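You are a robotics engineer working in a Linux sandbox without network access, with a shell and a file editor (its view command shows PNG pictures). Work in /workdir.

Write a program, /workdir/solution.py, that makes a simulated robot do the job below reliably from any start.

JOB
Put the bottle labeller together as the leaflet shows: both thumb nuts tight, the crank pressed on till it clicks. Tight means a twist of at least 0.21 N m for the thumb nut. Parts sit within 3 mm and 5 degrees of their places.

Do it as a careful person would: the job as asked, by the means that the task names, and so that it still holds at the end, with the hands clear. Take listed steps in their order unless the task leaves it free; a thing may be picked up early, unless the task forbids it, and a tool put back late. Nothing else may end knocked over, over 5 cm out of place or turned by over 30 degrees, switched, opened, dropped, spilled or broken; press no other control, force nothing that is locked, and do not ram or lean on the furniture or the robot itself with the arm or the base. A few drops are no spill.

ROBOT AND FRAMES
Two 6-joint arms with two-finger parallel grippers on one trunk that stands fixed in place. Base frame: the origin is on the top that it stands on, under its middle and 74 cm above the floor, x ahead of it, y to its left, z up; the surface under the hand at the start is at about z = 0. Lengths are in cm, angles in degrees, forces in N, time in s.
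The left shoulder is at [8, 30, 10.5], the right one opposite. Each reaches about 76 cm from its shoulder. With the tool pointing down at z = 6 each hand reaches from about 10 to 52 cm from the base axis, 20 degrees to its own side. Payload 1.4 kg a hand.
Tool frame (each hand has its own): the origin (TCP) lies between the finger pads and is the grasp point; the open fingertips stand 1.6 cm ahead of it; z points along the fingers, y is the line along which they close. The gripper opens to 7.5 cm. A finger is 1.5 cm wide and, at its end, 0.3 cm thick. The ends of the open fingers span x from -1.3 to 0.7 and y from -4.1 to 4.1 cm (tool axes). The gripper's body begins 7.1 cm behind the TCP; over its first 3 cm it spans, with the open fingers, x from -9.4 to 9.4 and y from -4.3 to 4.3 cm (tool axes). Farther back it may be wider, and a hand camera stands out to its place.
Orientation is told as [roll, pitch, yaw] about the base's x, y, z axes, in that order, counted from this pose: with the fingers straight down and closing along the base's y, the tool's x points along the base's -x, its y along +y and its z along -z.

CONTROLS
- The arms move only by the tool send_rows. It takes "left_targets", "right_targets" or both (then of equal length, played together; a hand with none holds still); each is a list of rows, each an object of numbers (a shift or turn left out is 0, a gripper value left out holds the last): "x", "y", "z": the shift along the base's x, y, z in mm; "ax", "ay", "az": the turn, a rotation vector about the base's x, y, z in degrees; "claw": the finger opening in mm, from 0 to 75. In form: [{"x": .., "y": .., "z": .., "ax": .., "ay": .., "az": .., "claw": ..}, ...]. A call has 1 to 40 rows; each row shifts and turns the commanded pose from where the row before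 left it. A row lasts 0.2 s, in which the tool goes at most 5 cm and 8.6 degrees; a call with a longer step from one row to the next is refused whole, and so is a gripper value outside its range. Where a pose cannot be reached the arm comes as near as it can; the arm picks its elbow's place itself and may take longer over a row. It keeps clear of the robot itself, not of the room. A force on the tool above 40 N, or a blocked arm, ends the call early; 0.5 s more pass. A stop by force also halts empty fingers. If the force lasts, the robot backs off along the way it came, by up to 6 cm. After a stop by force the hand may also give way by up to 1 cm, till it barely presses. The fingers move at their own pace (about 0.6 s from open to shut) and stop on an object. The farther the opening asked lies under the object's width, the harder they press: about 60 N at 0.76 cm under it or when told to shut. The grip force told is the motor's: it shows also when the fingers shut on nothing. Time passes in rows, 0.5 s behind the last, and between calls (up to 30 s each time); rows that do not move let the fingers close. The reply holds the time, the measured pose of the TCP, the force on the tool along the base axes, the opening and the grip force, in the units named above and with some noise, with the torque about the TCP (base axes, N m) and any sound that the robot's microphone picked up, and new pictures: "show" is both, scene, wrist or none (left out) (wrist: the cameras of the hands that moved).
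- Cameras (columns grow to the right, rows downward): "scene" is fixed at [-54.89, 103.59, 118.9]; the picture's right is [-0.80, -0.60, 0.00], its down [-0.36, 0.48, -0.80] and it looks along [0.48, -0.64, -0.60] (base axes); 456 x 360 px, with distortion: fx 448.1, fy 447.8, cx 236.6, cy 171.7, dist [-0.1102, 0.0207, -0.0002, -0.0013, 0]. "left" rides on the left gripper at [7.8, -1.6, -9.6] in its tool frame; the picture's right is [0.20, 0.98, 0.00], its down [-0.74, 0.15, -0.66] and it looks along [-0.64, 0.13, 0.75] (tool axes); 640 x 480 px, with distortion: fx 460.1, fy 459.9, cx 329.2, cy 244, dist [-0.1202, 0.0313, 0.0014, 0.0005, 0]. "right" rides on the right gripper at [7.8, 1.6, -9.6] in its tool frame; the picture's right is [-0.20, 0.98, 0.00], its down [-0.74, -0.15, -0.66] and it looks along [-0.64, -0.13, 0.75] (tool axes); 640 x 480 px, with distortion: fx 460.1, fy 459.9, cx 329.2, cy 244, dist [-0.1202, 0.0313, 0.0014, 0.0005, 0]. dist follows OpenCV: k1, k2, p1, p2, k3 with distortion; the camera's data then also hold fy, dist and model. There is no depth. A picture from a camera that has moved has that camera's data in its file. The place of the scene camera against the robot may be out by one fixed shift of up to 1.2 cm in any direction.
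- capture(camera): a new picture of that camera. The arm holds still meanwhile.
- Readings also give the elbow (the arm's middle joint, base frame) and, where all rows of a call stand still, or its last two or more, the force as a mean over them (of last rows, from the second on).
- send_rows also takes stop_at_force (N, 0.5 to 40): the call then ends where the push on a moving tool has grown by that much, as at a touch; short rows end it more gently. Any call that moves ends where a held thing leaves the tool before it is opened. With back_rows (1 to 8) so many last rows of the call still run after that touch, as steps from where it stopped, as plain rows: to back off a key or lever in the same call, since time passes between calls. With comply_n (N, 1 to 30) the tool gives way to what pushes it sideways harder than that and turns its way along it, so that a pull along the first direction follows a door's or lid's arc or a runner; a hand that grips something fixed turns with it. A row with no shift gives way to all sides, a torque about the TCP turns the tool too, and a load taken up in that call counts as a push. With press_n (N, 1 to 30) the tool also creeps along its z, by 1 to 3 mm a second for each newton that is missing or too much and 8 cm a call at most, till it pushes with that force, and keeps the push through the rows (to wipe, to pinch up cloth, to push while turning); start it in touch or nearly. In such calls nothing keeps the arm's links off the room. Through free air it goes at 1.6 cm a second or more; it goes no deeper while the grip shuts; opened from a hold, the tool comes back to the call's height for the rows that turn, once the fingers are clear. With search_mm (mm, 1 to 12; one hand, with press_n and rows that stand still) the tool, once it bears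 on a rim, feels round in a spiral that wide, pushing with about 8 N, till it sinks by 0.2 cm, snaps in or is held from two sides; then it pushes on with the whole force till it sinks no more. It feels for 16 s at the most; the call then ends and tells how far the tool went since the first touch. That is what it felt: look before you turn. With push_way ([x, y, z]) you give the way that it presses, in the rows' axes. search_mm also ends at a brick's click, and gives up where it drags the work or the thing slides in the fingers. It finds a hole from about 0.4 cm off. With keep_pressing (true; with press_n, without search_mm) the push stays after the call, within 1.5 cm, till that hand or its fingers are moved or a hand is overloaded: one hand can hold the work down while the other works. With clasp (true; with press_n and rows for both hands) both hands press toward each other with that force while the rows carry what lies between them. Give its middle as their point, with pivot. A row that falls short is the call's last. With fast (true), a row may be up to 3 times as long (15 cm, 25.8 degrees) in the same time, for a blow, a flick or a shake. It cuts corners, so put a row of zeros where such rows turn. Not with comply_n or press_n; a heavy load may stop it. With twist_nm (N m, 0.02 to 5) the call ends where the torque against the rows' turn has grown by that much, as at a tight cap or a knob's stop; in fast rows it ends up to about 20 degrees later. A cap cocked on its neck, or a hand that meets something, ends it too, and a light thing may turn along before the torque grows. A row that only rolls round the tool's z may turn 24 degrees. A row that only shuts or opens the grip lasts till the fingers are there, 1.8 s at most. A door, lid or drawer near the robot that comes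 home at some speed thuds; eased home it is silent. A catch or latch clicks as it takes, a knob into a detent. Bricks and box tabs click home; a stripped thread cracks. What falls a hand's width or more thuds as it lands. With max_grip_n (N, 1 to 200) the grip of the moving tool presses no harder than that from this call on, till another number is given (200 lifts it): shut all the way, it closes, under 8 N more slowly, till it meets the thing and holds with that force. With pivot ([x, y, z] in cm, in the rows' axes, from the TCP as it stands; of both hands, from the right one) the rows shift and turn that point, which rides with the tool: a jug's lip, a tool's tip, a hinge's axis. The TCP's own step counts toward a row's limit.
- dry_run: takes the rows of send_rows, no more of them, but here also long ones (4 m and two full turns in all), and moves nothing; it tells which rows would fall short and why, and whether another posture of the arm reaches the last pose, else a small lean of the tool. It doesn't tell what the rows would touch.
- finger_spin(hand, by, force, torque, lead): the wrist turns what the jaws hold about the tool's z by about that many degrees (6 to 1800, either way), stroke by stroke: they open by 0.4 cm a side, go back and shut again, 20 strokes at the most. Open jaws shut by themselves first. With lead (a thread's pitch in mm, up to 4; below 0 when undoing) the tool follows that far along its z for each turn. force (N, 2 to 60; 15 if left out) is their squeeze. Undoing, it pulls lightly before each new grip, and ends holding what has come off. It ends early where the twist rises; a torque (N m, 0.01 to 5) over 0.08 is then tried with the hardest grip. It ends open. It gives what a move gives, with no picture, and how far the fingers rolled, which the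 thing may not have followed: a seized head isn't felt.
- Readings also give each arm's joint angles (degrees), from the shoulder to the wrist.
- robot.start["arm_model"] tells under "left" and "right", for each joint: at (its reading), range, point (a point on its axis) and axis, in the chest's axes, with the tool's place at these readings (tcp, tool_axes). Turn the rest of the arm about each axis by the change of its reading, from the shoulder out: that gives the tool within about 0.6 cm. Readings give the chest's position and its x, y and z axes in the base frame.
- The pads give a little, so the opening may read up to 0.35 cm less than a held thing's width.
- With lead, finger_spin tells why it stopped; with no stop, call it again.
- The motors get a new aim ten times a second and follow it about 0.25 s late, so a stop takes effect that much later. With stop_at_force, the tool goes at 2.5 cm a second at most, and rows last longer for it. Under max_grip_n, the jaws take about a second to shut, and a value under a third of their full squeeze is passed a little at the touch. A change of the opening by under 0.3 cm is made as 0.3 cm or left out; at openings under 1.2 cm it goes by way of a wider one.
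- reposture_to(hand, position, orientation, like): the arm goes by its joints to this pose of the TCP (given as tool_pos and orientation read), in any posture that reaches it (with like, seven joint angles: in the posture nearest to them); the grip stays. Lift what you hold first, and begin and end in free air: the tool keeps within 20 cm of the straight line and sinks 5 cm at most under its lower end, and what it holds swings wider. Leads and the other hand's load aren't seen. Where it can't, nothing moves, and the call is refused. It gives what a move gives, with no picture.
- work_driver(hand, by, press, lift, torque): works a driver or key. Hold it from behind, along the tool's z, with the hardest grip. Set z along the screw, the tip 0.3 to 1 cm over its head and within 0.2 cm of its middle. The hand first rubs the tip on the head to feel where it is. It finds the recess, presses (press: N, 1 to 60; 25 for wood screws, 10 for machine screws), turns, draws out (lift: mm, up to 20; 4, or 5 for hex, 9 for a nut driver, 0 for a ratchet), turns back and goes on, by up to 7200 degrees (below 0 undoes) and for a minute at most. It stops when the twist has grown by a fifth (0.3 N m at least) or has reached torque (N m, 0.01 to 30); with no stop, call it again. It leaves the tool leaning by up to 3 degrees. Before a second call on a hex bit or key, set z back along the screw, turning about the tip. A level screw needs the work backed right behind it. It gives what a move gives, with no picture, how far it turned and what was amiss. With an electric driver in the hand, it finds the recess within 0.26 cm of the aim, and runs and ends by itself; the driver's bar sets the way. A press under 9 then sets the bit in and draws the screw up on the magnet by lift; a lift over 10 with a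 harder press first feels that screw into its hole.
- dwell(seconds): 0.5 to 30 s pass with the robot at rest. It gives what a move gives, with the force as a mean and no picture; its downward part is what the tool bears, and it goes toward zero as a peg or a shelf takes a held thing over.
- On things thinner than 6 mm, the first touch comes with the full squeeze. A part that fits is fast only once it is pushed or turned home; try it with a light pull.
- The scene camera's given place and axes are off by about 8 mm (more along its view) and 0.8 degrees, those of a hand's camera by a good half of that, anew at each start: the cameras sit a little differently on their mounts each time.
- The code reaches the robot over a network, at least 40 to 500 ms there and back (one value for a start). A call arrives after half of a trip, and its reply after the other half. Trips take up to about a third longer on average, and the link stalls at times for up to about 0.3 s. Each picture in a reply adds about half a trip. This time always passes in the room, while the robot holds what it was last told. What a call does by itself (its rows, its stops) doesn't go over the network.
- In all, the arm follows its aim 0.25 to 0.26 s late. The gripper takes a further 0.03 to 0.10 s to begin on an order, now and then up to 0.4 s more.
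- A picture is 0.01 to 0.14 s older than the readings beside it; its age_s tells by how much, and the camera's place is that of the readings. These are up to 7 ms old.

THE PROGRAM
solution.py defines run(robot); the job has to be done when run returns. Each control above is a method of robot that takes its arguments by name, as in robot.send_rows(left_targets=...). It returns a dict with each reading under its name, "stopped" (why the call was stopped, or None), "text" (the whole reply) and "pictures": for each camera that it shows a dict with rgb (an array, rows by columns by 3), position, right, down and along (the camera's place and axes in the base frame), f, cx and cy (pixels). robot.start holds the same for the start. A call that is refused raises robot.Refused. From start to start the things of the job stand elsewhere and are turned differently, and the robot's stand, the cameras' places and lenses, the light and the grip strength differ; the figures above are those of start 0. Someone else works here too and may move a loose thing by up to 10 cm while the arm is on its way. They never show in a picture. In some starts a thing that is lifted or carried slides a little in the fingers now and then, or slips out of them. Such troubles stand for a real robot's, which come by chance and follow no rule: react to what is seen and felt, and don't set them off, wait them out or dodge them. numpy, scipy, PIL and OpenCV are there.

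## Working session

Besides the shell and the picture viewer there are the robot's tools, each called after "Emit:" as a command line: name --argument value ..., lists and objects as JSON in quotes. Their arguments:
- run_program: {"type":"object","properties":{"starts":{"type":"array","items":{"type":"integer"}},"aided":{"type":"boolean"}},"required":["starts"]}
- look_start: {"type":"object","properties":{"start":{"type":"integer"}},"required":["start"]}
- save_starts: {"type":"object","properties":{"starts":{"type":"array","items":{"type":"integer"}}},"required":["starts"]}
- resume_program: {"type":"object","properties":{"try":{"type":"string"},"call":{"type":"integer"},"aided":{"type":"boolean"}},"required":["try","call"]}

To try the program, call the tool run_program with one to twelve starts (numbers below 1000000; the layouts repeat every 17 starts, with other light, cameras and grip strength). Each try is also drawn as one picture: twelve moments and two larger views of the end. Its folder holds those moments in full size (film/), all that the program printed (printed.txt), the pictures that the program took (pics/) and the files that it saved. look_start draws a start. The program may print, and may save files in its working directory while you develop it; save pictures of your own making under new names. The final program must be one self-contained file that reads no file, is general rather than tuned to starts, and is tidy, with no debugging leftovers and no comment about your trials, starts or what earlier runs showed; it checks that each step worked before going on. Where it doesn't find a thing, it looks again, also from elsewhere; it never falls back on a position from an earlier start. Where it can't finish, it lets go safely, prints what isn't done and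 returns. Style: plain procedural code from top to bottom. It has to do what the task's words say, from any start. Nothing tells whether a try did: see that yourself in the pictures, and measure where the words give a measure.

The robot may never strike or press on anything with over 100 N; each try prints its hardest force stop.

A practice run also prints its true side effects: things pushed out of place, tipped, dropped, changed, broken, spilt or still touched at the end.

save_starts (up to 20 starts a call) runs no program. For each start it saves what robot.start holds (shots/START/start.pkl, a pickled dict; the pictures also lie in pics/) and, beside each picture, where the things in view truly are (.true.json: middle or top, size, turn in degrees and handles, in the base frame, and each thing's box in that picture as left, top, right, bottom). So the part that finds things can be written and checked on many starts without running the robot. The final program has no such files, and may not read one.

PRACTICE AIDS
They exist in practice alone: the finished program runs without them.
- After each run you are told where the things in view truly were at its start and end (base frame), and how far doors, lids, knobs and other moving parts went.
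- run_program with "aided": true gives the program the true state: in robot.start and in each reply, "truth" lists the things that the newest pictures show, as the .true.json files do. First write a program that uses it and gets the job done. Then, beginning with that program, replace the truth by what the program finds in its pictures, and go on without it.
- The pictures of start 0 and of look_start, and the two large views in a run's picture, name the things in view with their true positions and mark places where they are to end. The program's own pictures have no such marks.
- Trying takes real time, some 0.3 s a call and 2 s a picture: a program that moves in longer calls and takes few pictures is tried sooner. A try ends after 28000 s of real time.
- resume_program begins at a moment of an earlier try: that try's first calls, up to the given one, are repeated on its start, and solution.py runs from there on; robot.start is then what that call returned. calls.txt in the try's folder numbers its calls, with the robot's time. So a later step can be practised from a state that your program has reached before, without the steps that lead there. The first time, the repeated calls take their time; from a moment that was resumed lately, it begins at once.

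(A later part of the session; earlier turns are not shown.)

```bash
cd /workdir; ls; wc -l src/*.py; cat build.sh
```

```text
ba.pkl
build.sh
dev.py
drop.py
ed.py
eps
explore2.py
explore_head.py
fake.py
hooks.py
kin.py
layouts.py
lg.sh
mc.sh
mkE.py
mkS.py
mont.py
pics
plan_views.py
resume.py
runs
sba.py
sh.py
shots
show_truth.py
solution.py
src
src_v1
src_v2
src_v3
src_v4
src_v5
src_v6
start0
t1.py
t10.py
t11.py
t12.py
t13.py
t14.py
t15.py
t16.py
t17.py
t18.py
t19.py
t2.py
t20.py
t21.py
t21b.py
t22.py
t23.py
t24.py
t25.py
t26.py
t27.py
t28.py
t29.py
t3.py
t30.py
t31.py
t32.py
t33.py
t34.py
t35.py
t36.py
t37.py
t38.py
t39.py
t4.py
t40.py
t41.py
t42.py
t43.py
t44.py
t45.py
t46.py
t47.py
t48.py
t49.py
t5.py
t50.py
t51.py
t52.py
t53.py
t54.py
t55.py
t56.py
t57.py
t58.py
t59.py
t6.py
t60.py
t61.py
t62.py
t7.py
t8.py
t9.py
views.txt
vis0.py
vis1.py
   25 src/00_head.py
  145 src/10_arm.py
   74 src/20_shapes.py
  124 src/30_space.py
  165 src/40_moves.py
  244 src/50_seeing.py
  281 src/60_finding.py
  241 src/70_looking.py
  206 src/80_planning.py
  456 src/85_handling.py
 1961 total
#!/bin/bash
cd /workdir; cat src/*.py hooks.py "$@" > solution.py; python -c "import ast;ast.parse(open('solution.py').read())"; python -m pyflakes solution.py 2>/dev/null; wc -l solution.py
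```

```bash
cd /workdir; cat src/00_head.py src/10_arm.py src/20_shapes.py
```

```text
"""Puts the bottle labeller together, in the order of its leaflet.

Lengths are in cm and angles in radians. Things are found by fitting the edges of their shapes to the
pictures of the hand cameras; the same pictures calibrate the arms against the deck and the boards.
"""
from itertools import product

import cv2
import numpy as np
from numpy.linalg import inv, norm
from scipy.optimize import least_squares
from scipy.spatial import ConvexHull
from scipy.spatial.transform import Rotation

DOWN = np.diag([-1.0, 1.0, -1.0])
UP = np.array([0.0, 0.0, 1.0])
MIDDLE = np.array([32.0, 0.0, 0.0])
JOINT_LOW = np.array([-140, -80, 32, -88, -84, -118])
JOINT_HIGH = np.array([140, 112, 165, 88, 84, 118])
PARKED = {'right': np.radians([-22, -18, 88, 78, 0, 0]), 'left': np.radians([35, -18, 88, 78, 0, 0])}
LIFT, PULL = np.radians([0, -1, 0, 0, 0, 0]), np.radians([0, -1, 1.3, -0.3, 0, 0])
RANDOM = np.random.default_rng(0)
ARM, THINGS, STATE = {}, {}, {}


# ---------------------------------------------------------------- arms

def turn(v):
    return cv2.Rodrigues(np.asarray(v, float))[0]


def turn_of(R):
    return Rotation.from_matrix(R).as_rotvec()


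def about(axis, a):
    """Rotations about a coordinate axis, for one angle or an array of angles."""
    a = np.asarray(a, float)
    R = np.zeros(a.shape + (3, 3))
    i, j = (axis + 1) % 3, (axis + 2) % 3
    R[..., axis, axis] = 1
    R[..., i, i] = R[..., j, j] = np.cos(a)
    R[..., j, i] = np.sin(a)
    R[..., i, j] = -np.sin(a)
    return R


def frame(R=np.eye(3), t=(0, 0, 0)):
    R, t = np.asarray(R, float), np.asarray(t, float)
    T = np.zeros(np.broadcast_shapes(R.shape[:-2], t.shape[:-1]) + (4, 4))
    T[..., :3, :3], T[..., :3, 3], T[..., 3, 3] = R, t, 1
    return T


def shift(x=0.0, y=0.0, z=0.0):
    return frame(t=(x, y, z))


def apply(T, P):
    return P @ np.swapaxes(T[..., :3, :3], -1, -2) + (T[:3, 3] if T.ndim == 2 else T[..., None, :3, 3])


def nudged(T, x, pivot):
    """The frame T shifted by x[:3] and turned by x[3:] about the pivot."""
    R = turn(x[3:])
    return frame(R, pivot + x[:3] - R @ pivot) @ T


def unit(v):
    return v / (norm(v, axis=-1, keepdims=True) + 1e-12)


def set_up_arm(hand, start):
    model = start['arm_model'][hand]
    at = np.radians(model['at'])
    point = np.array(model['point']) + start['chest position']
    tcp = np.array(model['tcp']) + start['chest position']
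    axes = np.array(model['tool_axes'])
    upper, fore = point[3] - point[1], point[4] - point[3]
    wrist = point[6] + axes[2] * ((point[5] - point[6]) @ axes[2])
    ARM[hand] = dict(
        base=np.r_[point[0, :2], point[1, 2]], out=norm((point[1] - point[0])[:2]),
        upper=norm(upper), fore=norm(fore), drop=norm(wrist - point[4]),
        tool=axes @ (tcp - wrist), bend=at[1] + at[3] - np.arccos(fore[2] / norm(fore)),
        fix=np.zeros(18), load=None)
    told = inv(read_pose(hand)) @ camera_pose(start['pictures'][hand])
    ARM[hand].update(aim=joints(hand), told=told, mount=told)


def forward(hand, q):
    """The tool's frame, and points and axes of the joints, for joint angles as they are read."""
    a = ARM[hand]
    q = np.asarray(q, float)
    spin = about(2, q[..., 0])
    out, side, up = spin[..., 0], spin[..., 1], spin[..., 2]

    def link(length, angle):
        return length * (np.sin(angle)[..., None] * out + np.cos(angle)[..., None] * up)

    shoulder = a['base'] + a['out'] * out
    elbow = shoulder + link(a['upper'], q[..., 1])
    knuckle = elbow + link(a['fore'], q[..., 1] + q[..., 2] - a['bend'])
    pitch = q[..., 1] + q[..., 2] + q[..., 3]
    wrist = knuckle + link(a['drop'], pitch)
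    R4 = spin @ about(1, pitch)
    R = R4 @ about(0, q[..., 4]) @ about(2, q[..., 5])
    points = np.stack([a['base'] + 0 * out, shoulder, elbow, knuckle, wrist, wrist], -2)
    axes = np.stack([up, side, side, side, R4[..., 0], R[..., 2]], -2)
    return frame(R, wrist + R @ a['tool']), points, axes


def inverse(hand, T):
    """Joint angles for a tool frame (or an array of them), and their margin to the limits in degrees."""
    a = ARM[hand]
    R = T[..., :3, :3]
    w = T[..., :3, 3] - R @ a['tool'] - a['base']
    q1 = np.arctan2(w[..., 1], w[..., 0])
    L = about(2, -q1) @ R
    q5 = -np.arcsin(np.clip(L[..., 1, 2], -1, 1))
    q6 = np.arctan2(L[..., 1, 0], L[..., 1, 1])
    pitch = np.arctan2(L[..., 0, 2], L[..., 2, 2]) % (2 * np.pi)
    r = np.hypot(w[..., 0], w[..., 1]) - a['out'] - a['drop'] * np.sin(pitch)
    z = w[..., 2] - a['drop'] * np.cos(pitch)
    c = (r * r + z * z - a['upper'] ** 2 - a['fore'] ** 2) / (2 * a['upper'] * a['fore'])
    e = np.arccos(np.clip(c, -1, 1))
    q2 = np.arctan2(r, z) - np.arctan2(a['fore'] * np.sin(e), a['upper'] + a['fore'] * np.cos(e))
    q = np.stack([q1, q2, e + a['bend'], pitch - q2 - e - a['bend'], q5, q6], -1)
    margin = np.minimum(np.degrees(q) - JOINT_LOW, JOINT_HIGH - np.degrees(q)).min(-1)
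    return q, np.where(np.abs(c) < 1, margin, -99.0)


def camera_pose(picture):
    axes = np.array([picture['right'], picture['down'], picture['along']]).T
    return frame(Rotation.from_matrix(axes).as_matrix(), picture['position'])


def read_pose(hand):
    reply = STATE['reply']
    R = Rotation.from_euler('xyz', reply[hand + '_orientation'], degrees=True).as_matrix()
    return frame(R @ DOWN, reply[hand + '_tool_pos'])


def joints(hand):
    return inverse(hand, read_pose(hand))[0]


def opening(hand):
    return STATE['reply'][hand + '_gripper_width']


def base_fix(hand):
    return nudged(np.eye(4), ARM[hand]['fix'][6:12], MIDDLE)


def tool_fix(hand):
    return nudged(np.eye(4), ARM[hand]['fix'][12:], np.zeros(3))


def true_pose(hand, q=None):
    """Where the tool truly is, by the calibration, when the joints read q."""
    q = joints(hand) if q is None else q
    return base_fix(hand) @ forward(hand, q + ARM[hand]['fix'][:6])[0] @ tool_fix(hand)


def solve(hand, T):
    """Joint readings that put the tool truly at T, and their margin to the limits."""
    q, margin = inverse(hand, inv(base_fix(hand)) @ T @ inv(tool_fix(hand)))
    q = q - ARM[hand]['fix'][:6]
    room = np.minimum(np.degrees(q) - JOINT_LOW, JOINT_HIGH - np.degrees(q)).min(-1)
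    return q, np.where(margin > -99, room, -99.0)


# ---------------------------------------------------------------- shapes
# A shape is made of upright cylinders (x, y, r, z0, z1) and boxes (x0, x1, y0, y1, z0, z1).
# Rings (x, y, r, z) and slots (x0, x1, y0, y1, z) are the rims of its holes.
# Its colour is two tints and their tolerance, and the range of its brightness, all against the table's white.
# Its ups are those of its own directions that may point upward where it lies, the likeliest first.
# A shape that is easily mistaken has a least score of its own at which it counts as found.

def bore(r, height, y=0.0):
    return [(0, y, r, 0), (0, y, r, height)]


def leaning(*angles):
    return [(np.sin(a), 0, np.cos(a)) for a in np.radians(angles)]


BLACK, WHITE = (0.0, -0.04, 0.19, -9, -0.55), (0.01, 0.02, 0.13, -0.8, 9)
BOARD = (-12.8, 12.8, -12.8, 12.8, 0, 0.8)
SHAPES = {
    'deck': dict(
        box=[(-7.97, 7.97, -12.55, 12.55, 0.08, 1.6), (-0.63, 4.71, -11.88, -10.16, 1.6, 2.98),
             (3.08, 4.02, -4.99, -4.05, 1.6, 6.93)],
        cyl=[(-4.97, y, 0.39, 1.6, 7.87) for y in (0.39, -3.21, -10.42)]
        + [(-4.97, -6.82, 0.69, 1.6, 6.82), (-4.97, -6.82, 0.38, 6.82, 8.89), (1.83, 7.18, 0.58, 1.6, 7.85),
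           (1.83, 7.18, 0.38, 7.85, 9.5), (3.55, -4.52, 0.45, 6.93, 8.12)],
        slot=[(0, 4.08, -11.32, -10.72, 2.98)], step=0.3),
    'left board': dict(box=[BOARD], step=0.4),
    'right board': dict(box=[BOARD], step=0.4),
    'holders': dict(
        box=[(-10.9, -7.1, y - 0.4, y + 0.4, 0.8, 1.6) for y in (-1.6, 5.4)]
        + [(x - 0.3, x + 0.3, y - 0.4, y + 0.4, 1.6, 2.2) for x in (-10.6, -7.4) for y in (-1.6, 5.4)]
        + [(x - 0.3, x + 0.3, -11, -7, 0.8, 1.8) for x in (6.9, 8.1)] + [(9.5, 10.5, -0.8, 0.2, 0.8, 2.0)],
        cyl=[(x, y, 0.33, 0.8, 2.2) for x, y in ((-1, -5.8), (-1.5, 2.3), (-1, 9.2), (5.8, -0.4))]),
    'leaflet': dict(box=[(0, 32.4, -21, 21, -0.4, 0)], step=0.6),
    'reel plate': dict(cyl=[(0, 0, 5, 0, 0.4), (0, 0, 1.85, 0.4, 2.2)], ring=bore(0.63, 2.2),
                       colour=(-0.47, -0.88, 0.25, -9, 9), ups=leaning(0, 12, 155, 180)),
    'label reel': dict(cyl=[(0, 0, 2.9, 0, 4.5)], ring=bore(1.9, 4.5) + bore(2.13, 4.5),
                       colour=(0.06, 0.2, 0.14, -1, 9), ups=leaning(0, 14, 90)),
    'reel cover': dict(cyl=[(0, 0, 1.85, 0, 0.6), (0, 0, 4, 0.6, 0.9), (0, 0, 1.29, 0.9, 2.2)], ring=bore(0.63, 2.2),
                       colour=BLACK, ups=leaning(0, 14, 155, 180)),
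    'thumb nut': dict(cyl=[(0, 0, 0.8, 0, 0.58), (0, 0, 1.51, 0.64, 1.28), (0, 0, 1.39, 0.58, 1.4)],
                      ring=bore(0.46, 1.4), colour=(0.31, 1.3, 0.25, -9, 9), ups=leaning(0, 180, 22, 45, 90, 160)),
    'guide roller': dict(cyl=[(0, 0, 1.1, 0.08, 4.92), (0, 0, 1.01, 0, 5)], ring=bore(0.55, 5), colour=WHITE,
                         least=0.5, ups=leaning(0, 90, 65, 45, 20)),
    'press roller': dict(cyl=[(0, 0, 1.6, 0.08, 4.92), (0, 0, 1.51, 0, 5)], ring=bore(0.55, 5),
                         colour=(1.0, 1.25, 0.22, -9, 9), ups=leaning(0, 90, 65, 45, 20)),
    'bridge bar': dict(box=[(-1.3, 1.3, -6.8, 6.8, 0, 0.8)],
                       ring=[r for y in (-5.4, -1.8, 1.8, 5.4) for r in bore(0.46, 0.8, y)],
                       colour=(1.5, 0.88, 0.25, -9, 9), ups=[(0, 0, 1), (0, 0.15, 1), (0, 0.4, 1), (1, 0, 0)]),
    'peel plate': dict(box=[(-2, 2, -0.25, 0.25, 0, 5.6)], ups=[(0, 0, 1), (0, 1, 0)]),
    'winding spool': dict(cyl=[(0, 0, 2.6, 0, 0.3), (0, 0, 1.75, 0.3, 5.1), (0, 0, 2.6, 5.1, 5.4)],
                          slot=[(-0.54, 0.54, -0.54, 0.54, z) for z in (0, 5.4)],
                          colour=(-0.68, 0.15, 0.2, -9, 9), ups=leaning(0, 14, 90)),
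    'crank': dict(cyl=[(0, 0, 1.2, 0, 1.9), (4, 0, 0.76, 1.8, 4.45)], box=[(0, 4.76, -0.64, 0.64, 1.2, 1.8)],
                  ring=[(0, 0, 0.48, 0)], colour=BLACK,
                  ups=[(0.1, 1, 0), (0.1, -1, 0), (-0.35, 0, 1), (0.6, 0, -1)]),
}
HELD_ON_BOARD = {'bridge bar': shift(-9, 2, 1.6), 'peel plate': frame(about(2, np.pi / 2), (7.5, -9, 0.8))}

# The parts in the leaflet's order: x, y and z of the seat on the deck, and the height at which the part enters.
SEATS = {
    'reel plate': (1.83, 7.18, 1.6, 9.5), 'label reel': (1.83, 7.18, 2.0, 9.5), 'reel cover': (1.83, 7.18, 5.9, 9.5),
    'thumb nut 1': (1.83, 7.18, 8.1, 9.5), 'guide roller 1': (-4.97, 0.39, 1.6, 7.9),
    'guide roller 2': (-4.97, -3.21, 1.6, 7.9), 'press roller': (-4.97, -10.42, 1.6, 7.9),
    'bridge bar': (-4.97, -5.015, 6.8, 8.9), 'thumb nut 2': (-4.97, -6.82, 7.6, 8.9),
    'peel plate': (2.04, -11.02, 1.6, 3.0), 'winding spool': (3.55, -4.52, 1.6, 8.15), 'crank': (3.55, -4.52, 7.0, 8.15)}
# How the crank may turn on its shaft, and how the peel plate may lean in its slot.
PLAY = {'crank': frame(about(2, np.radians(np.arange(-16, 17, 4)))),
        'peel plate': shift(z=0.7) @ frame(about(0, np.radians(np.arange(-6, 7, 1.5)))) @ shift(z=-0.7)}
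HOVER = 1.6
LEAD = 0.125
TIGHT = 0.21
FOUND, SEEN, SURE, CLEAR = 0.33, 0.42, 0.5, 0.58
```

```bash
cd /workdir; cat src/30_space.py src/40_moves.py
```

```text
# ---------------------------------------------------------------- free space

def shape_of(name):
    return SHAPES[name.rstrip(' 12')]


def corners(shape):
    """Points round the rims of a shape's solids."""
    if 'corners' not in shape:
        points = []
        for x, y, r, z0, z1 in shape.get('cyl', []):
            a = np.linspace(0, 2 * np.pi, 8 + 4 * int(r), endpoint=False)
            points += [(x + r * np.cos(b), y + r * np.sin(b), z) for b in a for z in (z0, z1)]
        for x0, x1, y0, y1, z0, z1 in shape.get('box', []):
            points += [(x, y, z) for x in np.linspace(x0, x1, 3) for y in np.linspace(y0, y1, 5) for z in (z0, z1)]
        shape['corners'] = np.array(points)
    return shape['corners']


def middle_of(shape):
    return (corners(shape).min(0) + corners(shape).max(0)) / 2


def centre(name):
    return apply(THINGS[name], middle_of(shape_of(name)))


def seat(name):
    return THINGS['deck'] @ shift(*SEATS[name][:3])


def entry_of(name):
    """How far over its seat a part is as it enters."""
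    return SEATS[name][3] - SEATS[name][2]


def off_seat(name, T):
    """How far a part's axis is beside and over where it belongs, and how far it leans."""
    T, middle = inv(seat(name)) @ T, middle_of(shape_of(name)) * UP
    off, level = apply(T, middle) - middle, (T @ handling(name)['same'])[:, 2, 2].max()
    return norm(off[:2]), off[2], np.arccos(np.clip(level, -1, 1))


def yaw_of(T):
    return np.arctan2(T[..., 1, 0], T[..., 0, 0])


def gap_to_shape(shape, Q):
    gaps = []
    for x, y, r, z0, z1 in shape.get('cyl', []):
        gaps.append(np.c_[np.hypot(Q[:, 0] - x, Q[:, 1] - y) - r, np.maximum(z0 - Q[:, 2], Q[:, 2] - z1)])
    for box in shape.get('box', []):
        gaps.append(np.maximum(box[0::2] - Q, Q - box[1::2]))
    return np.min([norm(np.maximum(g, 0), axis=1) + np.minimum(g.max(1), 0) for g in gaps], 0)


def gap_to_things(P, skip=(), table=True):
    """Distance from each point to the table and to the things on it, exact up to 6 cm."""
    flat = P.reshape(-1, 3)
    gaps = flat[:, 2] - (STATE['unseen height'] if table else -20)
    for name, T in THINGS.items():
        if name not in skip:
            rim = apply(T, corners(shape_of(name)))
            low = np.flatnonzero(flat[:, 2] < rim[:, 2].max() + 6)
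            near = low[(np.abs(flat[low, :2] - rim[:, :2].mean(0)) < np.ptp(rim[:, :2], axis=0) / 2 + 7).all(1)]
            if len(near):
                gaps[near] = np.minimum(gaps[near], gap_to_shape(shape_of(name), apply(inv(T), flat[near])))
    return gaps.reshape(P.shape[:-1])


def gap_to_room(P):
    """Distance to the walls on the right, to the posts and feet of the robot and to where the leaflet may be."""
    x, y, z = P[..., 0], P[..., 1], P[..., 2]
    gaps = [y + 70, np.maximum(y - STATE['wall'], 27 - x), np.hypot(x - 1, y) - 7]
    for arm in ARM.values():
        ahead, aside = np.abs(x - arm['base'][0]), np.abs(y - arm['base'][1])
        gaps.append(np.maximum(np.hypot(ahead, aside) - 6.5, z - 15))
        gaps.append(np.maximum(np.maximum(ahead - 4, aside - 11.2), z - 6.2))
    if 'leaflet' not in THINGS:
        gaps.append(np.maximum(0.8 * (47 - x) + 0.58 * z, -37 - y))
    return np.min(gaps, 0)


def finger_balls():
    """Balls (x, y, z, r) that fill one finger, whose pad lies in the plane y = 0."""
    balls, z = [], 1.45
    while z > -7:
        r = np.interp(-z, [-1.6, 1.1, 5], [0.15, 0.39, 1.2])
        back = np.interp(-z, [-1.6, 1.3, 3.1, 5, 6.5], [-0.3, -3.0, -4.7, -7.6, -9.4])
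        count = int((0.68 - back) / max(0.4, 1.7 * r)) + 1
        balls += [(x, r, z, r + 0.03 * (1.45 - z)) for x in np.linspace(back + r, 0.68 - r, count)]
        z -= max(0.4, 1.5 * r)
    return np.array(balls)


FINGER_BALLS = finger_balls()
BODY_BALLS = np.array([(x, y, -9.0, 2.3) for x in (-7.6, -4.4, -1.2) for y in (-3, 0, 3)]
                      + [(-4.4, 0, -13, 3.8), (-4.4, 0, -17, 4.2)])


def hand_balls(hand, width):
    finger = FINGER_BALLS + (0, width / 2, 0, 0)
    eye = ARM[hand]['mount'][:3, 3]
    stalk = [np.r_[eye + (0.5, 0, -0.5), 2.2], np.r_[eye - (2.5, 0, 0), 1.2], np.r_[eye - (5, 0, 0), 1.2]]
    return np.vstack([finger, finger * (1, -1, 1, 1), BODY_BALLS, stalk])


def clearance(hand, q, width, skip=(), load=None):
    """The least gap round the hand, and round the points of its load, at each of the postures q."""
    balls = hand_balls(hand, width)
    if load is not None:
        balls = np.vstack([balls, np.c_[load, np.zeros(len(load))]])
    P = apply(true_pose(hand, q), balls[:, :3])
    _, links, axes = forward(hand, q)
    shoulder, upper = links[:, None, 1], links[:, None, 2] - links[:, None, 1]
    along = np.clip(((P - shoulder) * upper).sum(-1) / (upper * upper).sum(-1), 0, 1)
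    to_arm = norm(P - shoulder - along[..., None] * upper, axis=-1) - 4
    gaps = np.minimum(np.minimum(gap_to_things(P, skip), gap_to_room(P)), to_arm) - balls[:, 3]
    motors = np.stack([links[:, 3], links[:, 4] - 6 * axes[:, 4]], 1)
    to_motors = np.minimum(gap_to_things(motors, skip), gap_to_room(motors)).min(1) - 4.8
    to_axis = 0.4 * (norm((links[:, 4] - links[:, 0])[:, :2], axis=1) - 7)
    return np.min([gaps.min(1), to_motors, to_axis], 0)


# ---------------------------------------------------------------- moving

class Trouble(Exception):
    """A step did not go as planned; the scene has to be looked at again."""


def call(control, **arguments):
    try:
        STATE['reply'] = getattr(STATE['robot'], control)(**arguments)
    except STATE['robot'].Refused as refusal:
        raise Trouble('a move was refused: %s' % refusal)
    heard = str(STATE['reply'].get('heard'))
    snap, pop = max(heard.rfind('snap'), heard.rfind('click')), heard.rfind('pop')
    if snap != pop:
        STATE['clicked'] = snap > pop
    return STATE['reply']


def send(hand, path, claw=None, **options):
    """Plays a path of joint aims as rows. Returns whether it ran to its end."""
    path = np.vstack([ARM[hand]['aim'], path])
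    T = forward(hand, path)[0]
    steps = np.c_[10 * np.diff(T[:, :3, 3], axis=0),
                  np.degrees(turn_of(T[1:, :3, :3] @ np.swapaxes(T[:-1, :3, :3], 1, 2)))]
    rows = [dict(zip(('x', 'y', 'z', 'ax', 'ay', 'az'), step.tolist())) for step in steps]
    if claw is not None:
        rows[0]['claw'] = float(np.clip(10 * claw, 0, 75))
    for first in range(0, len(rows), 40):
        reply = call('send_rows', **{hand + '_targets': rows[first:first + 40]}, **options)
        if reply['stopped'] or any('out of reach' in key for key in reply):
            ARM[hand]['aim'] = joints(hand)
            return False
    ARM[hand]['aim'] = path[-1]
    return True


def set_claw(hand, width, **options):
    send(hand, [ARM[hand]['aim']] * 2, claw=width, **options)


def paced(hand, knots):
    """A path through these postures, in rows that start and end gently."""
    dense = np.vstack([np.linspace(a, b, 12)[1:] for a, b in zip(knots[:-1], knots[1:])])
    dense = np.vstack([knots[0], dense])
    T = forward(hand, dense)[0]
    swing = norm(turn_of(T[1:, :3, :3] @ np.swapaxes(T[:-1, :3, :3], 1, 2)), axis=1)
    effort = np.maximum(norm(np.diff(T[:, :3, 3], axis=0), axis=1) / 2.0, swing / 0.085)
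    effort = np.r_[0, np.cumsum(np.maximum(effort, np.abs(np.diff(dense, axis=0)).max(1) / 0.085) + 1e-6)]
    s = np.linspace(0, 1, int(1.1 * effort[-1]) + 3)[1:]
    s = (s * s * (3 - 2 * s) + s) / 2 * effort[-1]
    return np.stack([np.interp(s, effort, column) for column in dense.T], 1)


def load_points(hand):
    load = ARM[hand]['load']
    if load:
        rim = corners(shape_of(load['name']))
        return apply(load['pose'], np.vstack([rim, rim[::3] * (0.5, 0.5, 1), rim[:2] * (0, 0, 1)]))


def postures_near(hand, q, count=24):
    """Postures round about q, most of them higher: the tool shifted as it is, or the arm lifted and drawn in."""
    shifts = unit(UP + RANDOM.normal(0, 0.7, (count, 3))) * RANDOM.uniform(3, 12, (count, 1))
    shifted, margin = solve(hand, frame(t=shifts) @ true_pose(hand, q))
    drawn = q + RANDOM.uniform(0, 20, (count, 1)) * LIFT + RANDOM.uniform(0, 30, (count, 1)) * PULL
    near = np.vstack([shifted[margin > -99], drawn + RANDOM.normal(0, 0.1, (count, 6))])
    return RANDOM.permutation(np.clip(near, np.radians(JOINT_LOW + 2), np.radians(JOINT_HIGH - 2)))


def route(hand, goal, width):
    """A path to the goal posture that keeps clear of everything known, or None."""
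    start, load = ARM[hand]['aim'], load_points(hand)
    ends = np.array([start, goal])
    end_gaps, end_places = clearance(hand, ends, width, load=load), forward(hand, ends)[0][:, :3, 3]

    def is_free(*knots):
        path = paced(hand, knots)
        away = norm(forward(hand, path)[0][:, None, :3, 3] - end_places, axis=2)
        needed = np.minimum(wanted, (end_gaps + 0.15 * away).min(1) - 0.2)
        return (clearance(hand, path, width, load=load) >= needed).all()

    for wanted in (1.8, 1.2, 0.6):
        for a, b in sorted(product((0, 6, 13, 24), repeat=2), key=sum):
            if is_free(start, start + a * LIFT, goal + b * LIFT, goal):
                return paced(hand, [start, start + a * LIFT, goal + b * LIFT, goal])
        exits = [[q for q in postures_near(hand, end) if is_free(end, q)][:10] for end in ends]
        pairs = sorted(product(*exits), key=lambda pair: norm(np.diff([start, *pair, goal], axis=0), axis=1).sum())
        for detour in (False, True):
            for a, b in pairs:
                knots = [a, postures_near(hand, (a + b) / 2, 1)[0], b] if detour else [a, b]
                if is_free(*knots):
                    return paced(hand, [start, *knots, goal])


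def travel(hand, goal, width=None):
    """Goes to a posture. The fingers close to the width before it, or open to it afterwards."""
    if width and width < opening(hand) - 0.3:
        set_claw(hand, width)
    path = route(hand, goal, opening(hand))
    if path is None:
        raise Trouble('no free way for the %s hand' % hand)
    if not send(hand, path):
        raise Trouble('the %s hand was stopped on its way' % hand)
    if width and width > opening(hand) + 0.3:
        set_claw(hand, width)


def aimed(hand):
    return true_pose(hand, ARM[hand]['aim'])


def slide(hand, T, pace=1.0, **options):
    """Moves the aim in a straight line to the true pose T."""
    here = aimed(hand)
    way = change(here, T, here[:3, 3])
    count = int(max(norm(way[:3]) / pace, norm(way[3:]) / 0.05)) + 1
    q, margin = solve(hand, np.array([nudged(here, way * (i + 1) / count, here[:3, 3]) for i in range(count)]))
    if margin.min() < -1.5:
        raise Trouble('the %s hand cannot reach that far' % hand)
    if not send(hand, q, **options):
        raise Trouble('the %s hand was stopped' % hand)


def miss(hand, T, point):
    """The shift and turn that would take the tool to T, as they show at a point that rides with the tool."""
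    here = true_pose(hand)
    return change(here, T, apply(here, point))


def correct(hand, x, point, pace=0.5):
    slide(hand, nudged(aimed(hand), x, apply(aimed(hand), point)), pace)


def push(hand, depth):
    correct(hand, np.r_[0, 0, -depth, 0, 0, 0], np.zeros(3), 0.3)


def home_in(hand, T, way, heights, point=np.zeros(3)):
    """Goes to each of the heights over T, along the way, making up for what the soft joints fall short."""
    for height in heights:
        x = miss(hand, shift(*height * way) @ T, point)
        along = x[:3] @ way * way
        correct(hand, np.r_[along + 0.8 * (x[:3] - along), 0.6 * x[3:]], point)


def rise(hand, way=UP, least=2.0):
    """Backs off along the way till the hand and its load are clear of things, as far as the arm reaches."""
    here, heights = aimed(hand), np.arange(0.5, 14, 0.5)
    q, margin = solve(hand, frame(t=heights[:, None] * way) @ here)
    count = np.argmin(np.r_[margin > 0, False])
    if count:
        gaps = clearance(hand, q[:count], opening(hand), load=load_points(hand))
        last = np.argmax(np.minimum(gaps, 1.5) - 9 * (heights[:count] < least) + 0.001 * np.minimum(heights[:count], least))
        slide(hand, shift(*heights[last] * way) @ here, 0.6)


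def park(hand):
    if np.abs(ARM[hand]['aim'] - PARKED[hand]).max() > 0.05:
        travel(hand, PARKED[hand])


def make_room(hand):
    park('left' if hand == 'right' else 'right')
```

```bash
cd /workdir; cat src/50_seeing.py
```

```text
# ---------------------------------------------------------------- seeing

WIDTH, HEIGHT = 700, 530
LEVELS = 4096
FINGER_EDGES = [[(0.68, 0.29, 1.56), (0.68, 0.78, -1.1), (0.68, 2.42, -5.05)],
                [(0.55, 0, 1.6), (-0.25, 0, 1.58), (-0.5, 0, 1.42), (-1.45, 0, 0.48), (-3.0, 0.06, -1.28),
                 (-4.65, 0.2, -3.08)]]
FINGER_PIECES = [
    [(x, y, 1.6) for x in (0.68, -0.3) for y in (0, 0.29)] + [(x, y, -1.1) for x in (0.68, -2.9) for y in (0, 0.78)],
    [(x, y, -1.1) for x in (0.68, -2.9) for y in (0, 0.78)] + [(x, 2.65, -5.5) for x in (0.68, -6.8)]
    + [(x, y, -7.2) for x in (0.68, -8.2) for y in (0.3, 2.65)]]
BODY_PIECE = [(x, y, z) for x in (-9.4, 1.0) for y in (-6, 6) for z in (-6.3, -10)]
HULLS = [np.unique(ConvexHull(p).equations.round(5), axis=0) for p in FINGER_PIECES + [BODY_PIECE]]


def make_view(hand, picture):
    """An undistorted picture as brightness and two tints, with the state of the hand that took it."""
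    f, cx, cy = picture['f'], picture['cx'], picture['cy']
    lens = np.array([[f, 0, cx], [0, picture['fy'], cy], [0, 0, 1]])
    ideal = np.array([[f, 0, cx + 30], [0, f, cy + 25], [0, 0, 1]])
    mx, my = cv2.initUndistortRectifyMap(lens, np.array(picture['dist']), None, ideal, (WIDTH, HEIGHT), cv2.CV_32FC1)
    rgb = cv2.remap(picture['rgb'], mx, my, cv2.INTER_CUBIC, borderMode=cv2.BORDER_REPLICATE)
    r, g, b = cv2.split(np.log(cv2.GaussianBlur(rgb.astype(np.float32), (0, 0), 0.8) + 20))
    image = np.dstack([(r + g + b) / 3, 1.5 * (r - g), 1.5 * ((r + g) / 2 - b)])
    rows, columns = picture['rgb'].shape[:2]
    view = dict(hand=hand, f=f, c=ideal[:2, 2], width=opening(hand), load=ARM[hand]['load'],
                q=inverse(hand, camera_pose(picture) @ inv(ARM[hand]['told']))[0],
                image=(LEVELS * image).astype(np.int16),
                inside=(mx > 3) & (my > 3) & (mx < columns - 4) & (my < rows - 4))
    place_view(view)
    return view


def place_view(view):
    view['tool'] = true_pose(view['hand'], view['q'])
    view['T'] = view['tool'] @ ARM[view['hand']]['mount']


def look(hand):
    return make_view(hand, STATE['robot'].capture(camera=hand)['pictures'][hand])


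def project(view, P):
    c = (P - view['T'][:3, 3]) @ view['T'][:3, :3]
    return view['f'] * c[..., :2] / np.maximum(c[..., 2:], 0.5) + view['c']


def shades(view):
    return view['image'].astype(np.float32) / LEVELS


def halved(image):
    return image[1::2, 1::2].copy()


def pixel(image, u):
    """The values of an image, or of a halved one, at the pixels u, and zero outside it."""
    column, row, step = np.rint(u[..., 0]).astype(int), np.rint(u[..., 1]).astype(int), HEIGHT // len(image)
    inside = (column >= 0) & (column < WIDTH) & (row >= 0) & (row < HEIGHT)
    return image[row * inside // step, column * inside // step] * inside


def segment(a, b, step):
    a, b = np.array(a, float), np.array(b, float)
    count = max(2, int(norm(b - a) / step))
    return np.c_[a + (np.arange(count)[:, None] + 0.5) / count * (b - a), np.tile(unit(b - a), (count, 1))]


def circle(x, y, r, z, step):
    a = np.linspace(0, 2 * np.pi, max(12, int(2 * np.pi * r / step)), endpoint=False)
    return np.c_[x + r * np.cos(a), y + r * np.sin(a), z + 0 * a, -np.sin(a), np.cos(a), 0 * a]


def edges(shape, eye):
    """Points and tangents along a shape's sharp edges, and along its round sides as seen from the eye."""
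    step = shape.get('step', 0.2)
    if 'edges' not in shape:
        found = [circle(x, y, r, z, step) for x, y, r, *ends in shape.get('cyl', []) + shape.get('ring', [])
                 for z in ends]
        for x0, x1, y0, y1, *ends in shape.get('box', []) + shape.get('slot', []):
            rim = [(x0, y0), (x1, y0), (x1, y1), (x0, y1)]
            found += [segment(rim[i - 1] + (z,), rim[i] + (z,), step) for i in range(4) for z in ends]
            found += [segment(p + (ends[0],), p + (ends[1],), step) for p in rim if len(ends) == 2]
        shape['edges'] = np.vstack(found)
    found = [shape['edges']]
    for x, y, r, z0, z1 in shape.get('cyl', []):
        away = np.hypot(eye[0] - x, eye[1] - y)
        for side in (-1, 1) if away > r else ():
            a = np.arctan2(eye[1] - y, eye[0] - x) + side * np.arccos(r / away)
            foot = (x + r * np.cos(a), y + r * np.sin(a))
            found.append(segment(foot + (z0,), foot + (z1,), step))
    return np.vstack(found)


def behind_shape(shape, Q, eye, shrink):
    """Which of the points Q the shape hides from the eye, all in the shape's frame."""
    D, hidden = eye - Q + 1e-9, np.zeros(len(Q), bool)
    for x, y, r, z0, z1 in shape.get('cyl', []):
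        p, a = Q[:, :2] - (x, y), (D[:, :2] ** 2).sum(1)
        b = (p * D[:, :2]).sum(1) / a
        half = np.sqrt(np.maximum(b * b - ((p * p).sum(1) - (r - shrink) ** 2) / a, 0))
        low, high = (z0 + shrink - Q[:, 2]) / D[:, 2], (z1 - shrink - Q[:, 2]) / D[:, 2]
        enter = np.maximum(np.maximum(-b - half, np.minimum(low, high)), 0)
        hidden |= enter < np.minimum(np.minimum(-b + half, np.maximum(low, high)), 1)
    for box in shape.get('box', []):
        low, high = (np.add(box[0::2], shrink) - Q) / D, (np.subtract(box[1::2], shrink) - Q) / D
        hidden |= np.maximum(np.minimum(low, high).max(1), 0) < np.minimum(np.maximum(low, high).min(1), 1)
    return hidden


def behind_hand(hand, width, Q):
    """Which of the points Q, in the tool's frame, the hand hides from its own camera."""
    eye, hidden = ARM[hand]['mount'][:3, 3], np.zeros(len(Q), bool)
    for hull, side, out in [(h, s, width / 2) for h in HULLS[:2] for s in (-1, 1)] + [(HULLS[2], 1, 0)]:
        p, e = Q * (1, side, 1) - (0, out, 0), eye * (1, side, 1) - (0, out, 0)
        rate = (e - p) @ hull[:, :3].T + 1e-9
        s = (0.08 - p @ hull[:, :3].T - hull[:, 3]) / rate
        hidden |= np.maximum(np.where(rate < 0, s, 0).max(1), 0) < np.minimum(np.where(rate > 0, s, 1).min(1), 1)
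    return hidden


def behind_things(view, P, name):
    """Which of the points P are hidden by things other than the named one."""
    eye, hidden = view['T'][:3, 3], np.zeros(len(P), bool)
    others = dict(THINGS)
    if view['load']:
        others[view['load']['name']] = view['tool'] @ view['load']['pose']
    u = project(view, P)
    for other, T in others.items():
        if other != name and len(P):
            box = project(view, apply(T, corners(shape_of(other))))
            near = ((u > box.min(0) - 15) & (u < box.max(0) + 15)).all(1) & ~hidden
            if near.any():
                hidden[near] = behind_shape(shape_of(other), apply(inv(T), P[near]), apply(inv(T), eye), 0.12)
    return hidden


def own_edges(view, name, T):
    """Points and tangents of the edges that the thing itself does not hide; fewer where they point at the eye."""
    eye = apply(inv(T), view['T'][:3, 3])
    E = edges(shape_of(name), eye)
    across = norm(np.cross(E[:, 3:], unit(E[:, :3] - eye)), axis=1)
    E = E[1.5 * across > 0.618 * np.arange(len(E)) % 1]
    E = E[~behind_shape(shape_of(name), E[:, :3], eye, 0.012)]
    return apply(T, E[:, :3]), E[:, 3:] @ T[:3, :3].T


def normals(view, P, tangents):
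    u = project(view, P)
    return u, unit((project(view, P + 0.01 * tangents) - u)[..., ::-1] * (-1, 1))


def outline(view, name, T):
    """The edge points of a thing that should show in a view, their pixels and their normals there."""
    P, tangents = own_edges(view, name, T)
    u, n = normals(view, P, tangents)
    shows = pixel(view['inside'], u) & ((P - view['T'][:3, 3]) @ view['T'][:3, 2] > 2)
    shows[shows] = ~behind_hand(view['hand'], view['width'], apply(inv(view['tool']), P[shows]))
    shows[shows] = ~behind_things(view, P[shows], name)
    return P[shows], u[shows], n[shows]


def match(view, u, n, reach, faint=0.04):
    """Offsets along the normals to the nearest clear edge in the picture, and how clear each is."""
    s = np.arange(-int(reach) - 2, int(reach) + 3, dtype=np.float32)
    profile = 0
    for aside in (-1.2, 0, 1.2):
        at = (u[:, None] + s[:, None] * n[:, None] + aside * (n[:, ::-1] * (1, -1))[:, None]).astype(np.float32)
        profile = profile + cv2.remap(view['image'], at[..., 0], at[..., 1], cv2.INTER_LINEAR,
                                      borderMode=cv2.BORDER_REPLICATE) / (3 * LEVELS)
    slope = norm(profile[:, 2:] - profile[:, :-2], axis=2) / 2
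    a, b, c, s = slope[:, :-2], slope[:, 1:-1], slope[:, 2:], s[2:-2]
    merit = ((b >= a) & (b > c)) * b / (b + faint) * np.exp(-0.5 * (s / (0.7 * reach)) ** 2)
    best = np.arange(len(u)), merit.argmax(1)
    a, b, c = a[best], b[best], c[best]
    offset = s[best[1]] + np.clip(0.5 * (a - c) / (a - 2 * b + c - 1e-9), -0.5, 0.5)
    return offset, (merit[best] > 0) * b * b / (b * b + 0.02 ** 2)


def slopes(view, P, n, pivot):
    """How far each edge moves along its normal in the picture, per shift and turn about the pivot."""
    c = (P - view['T'][:3, 3]) @ view['T'][:3, :3]
    g = view['f'] / c[:, 2:] * np.c_[n, -(n * c[:, :2]).sum(1) / c[:, 2]] @ view['T'][:3, :3].T
    return np.c_[g, np.cross(P - pivot, g)]


def change(A, B, pivot):
    """The shift and turn about the pivot that take frame A to frame B."""
    M = B @ inv(A)
    return np.concatenate([apply(M, pivot) - pivot, turn_of(M[:3, :3])])


def fit(name, T, views, reaches, spread, slack=1.5, axes=np.eye(3)):
    """Refines a thing's pose on its edges in the views.

    The spread is how far the pose may be off, as six deviations along the axes. Each view may also
    be off by some pixels of slack. Returns the pose, the share of edges found, their number and the
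    information that they give.
    """
    middle, first, size = middle_of(shape_of(name)), T, 6 + 2 * len(views)
    stiff = np.diag(np.r_[spread, np.repeat(slack * np.ones(len(views)), 2)] ** -2.0)
    stiff[:6, :6] = np.kron(np.eye(2), axes) @ stiff[:6, :6] @ np.kron(np.eye(2), axes.T)
    offsets = np.zeros((len(views), 2))
    for reach in reaches:
        pivot, rows, misses, weights = apply(T, middle), [], [], []
        for i, view in enumerate(views):
            P, u, n = outline(view, name, T)
            if len(P) > 3:
                miss, weight = match(view, u + offsets[i], n, reach)
                row = np.zeros((len(P), size))
                row[:, :6], row[:, 6 + 2 * i:8 + 2 * i] = slopes(view, P, n, pivot), n
                rows.append(row), misses.append(miss), weights.append(weight)
        if not rows:
            return T, 0.0, 0, np.zeros((6, 6))
        J, miss, weight = np.vstack(rows), np.concatenate(misses), np.concatenate(weights)
        drift, x = np.r_[change(first, T, pivot), offsets.ravel()], np.zeros(size)
        for _ in range(5):
            w = weight / (1 + ((miss - J @ x) / (0.35 * reach)) ** 2) ** 2 / max(1.5, 0.5 * reach) ** 2
            information = J.T @ (J * w[:, None])
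            x = np.linalg.solve(information + stiff, J.T @ (w * miss) - stiff @ drift)
        T, offsets = nudged(T, x[:6], pivot), offsets + x[6:].reshape(-1, 2)
    share = np.mean(weight * np.exp(-0.5 * (miss - J @ x) ** 2))
    return T, share, len(miss), information[:6, :6]


def fit_mount(view, mount):
    """Refines where the camera sits on its hand, on the edges of the fingers. Also returns the share of edges found."""
    lines = [(np.array(line) + (0, view['width'] / 2, 0)) * (1, side, 1) for line in FINGER_EDGES for side in (-1, 1)]
    E = np.vstack([segment(a, b, 0.1) for line in lines for a, b in zip(line[:-1], line[1:])])
    told = ARM[view['hand']]['told']
    stiff = np.diag(np.repeat([0.5, 0.005], 3) ** -2.0)
    for reach in (40, 30, 20, 12, 8, 5, 3, 2, 2):
        camera, eye = dict(view, T=mount), mount[:3, 3]
        u, n = normals(camera, E[:, :3], E[:, 3:])
        shows = (u[:, 0] > 40) & (u[:, 0] < WIDTH - 40) & (u[:, 1] < HEIGHT - 40)
        miss, weight = match(camera, u[shows], n[shows], reach, faint=0.25)
        J, x = -slopes(camera, E[shows, :3], n[shows], eye), np.zeros(6)
        for _ in range(8):
            w = weight / (1 + ((miss - J @ x) / (0.3 * reach)) ** 2) ** 2 / (0.8 * reach) ** 2
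            x = np.linalg.solve(J.T @ (J * w[:, None]) + stiff, J.T @ (w * miss) - stiff @ change(told, mount, eye))
        mount = nudged(mount, x, eye)
    return mount, np.mean(np.abs(miss - J @ x) < 1)
```

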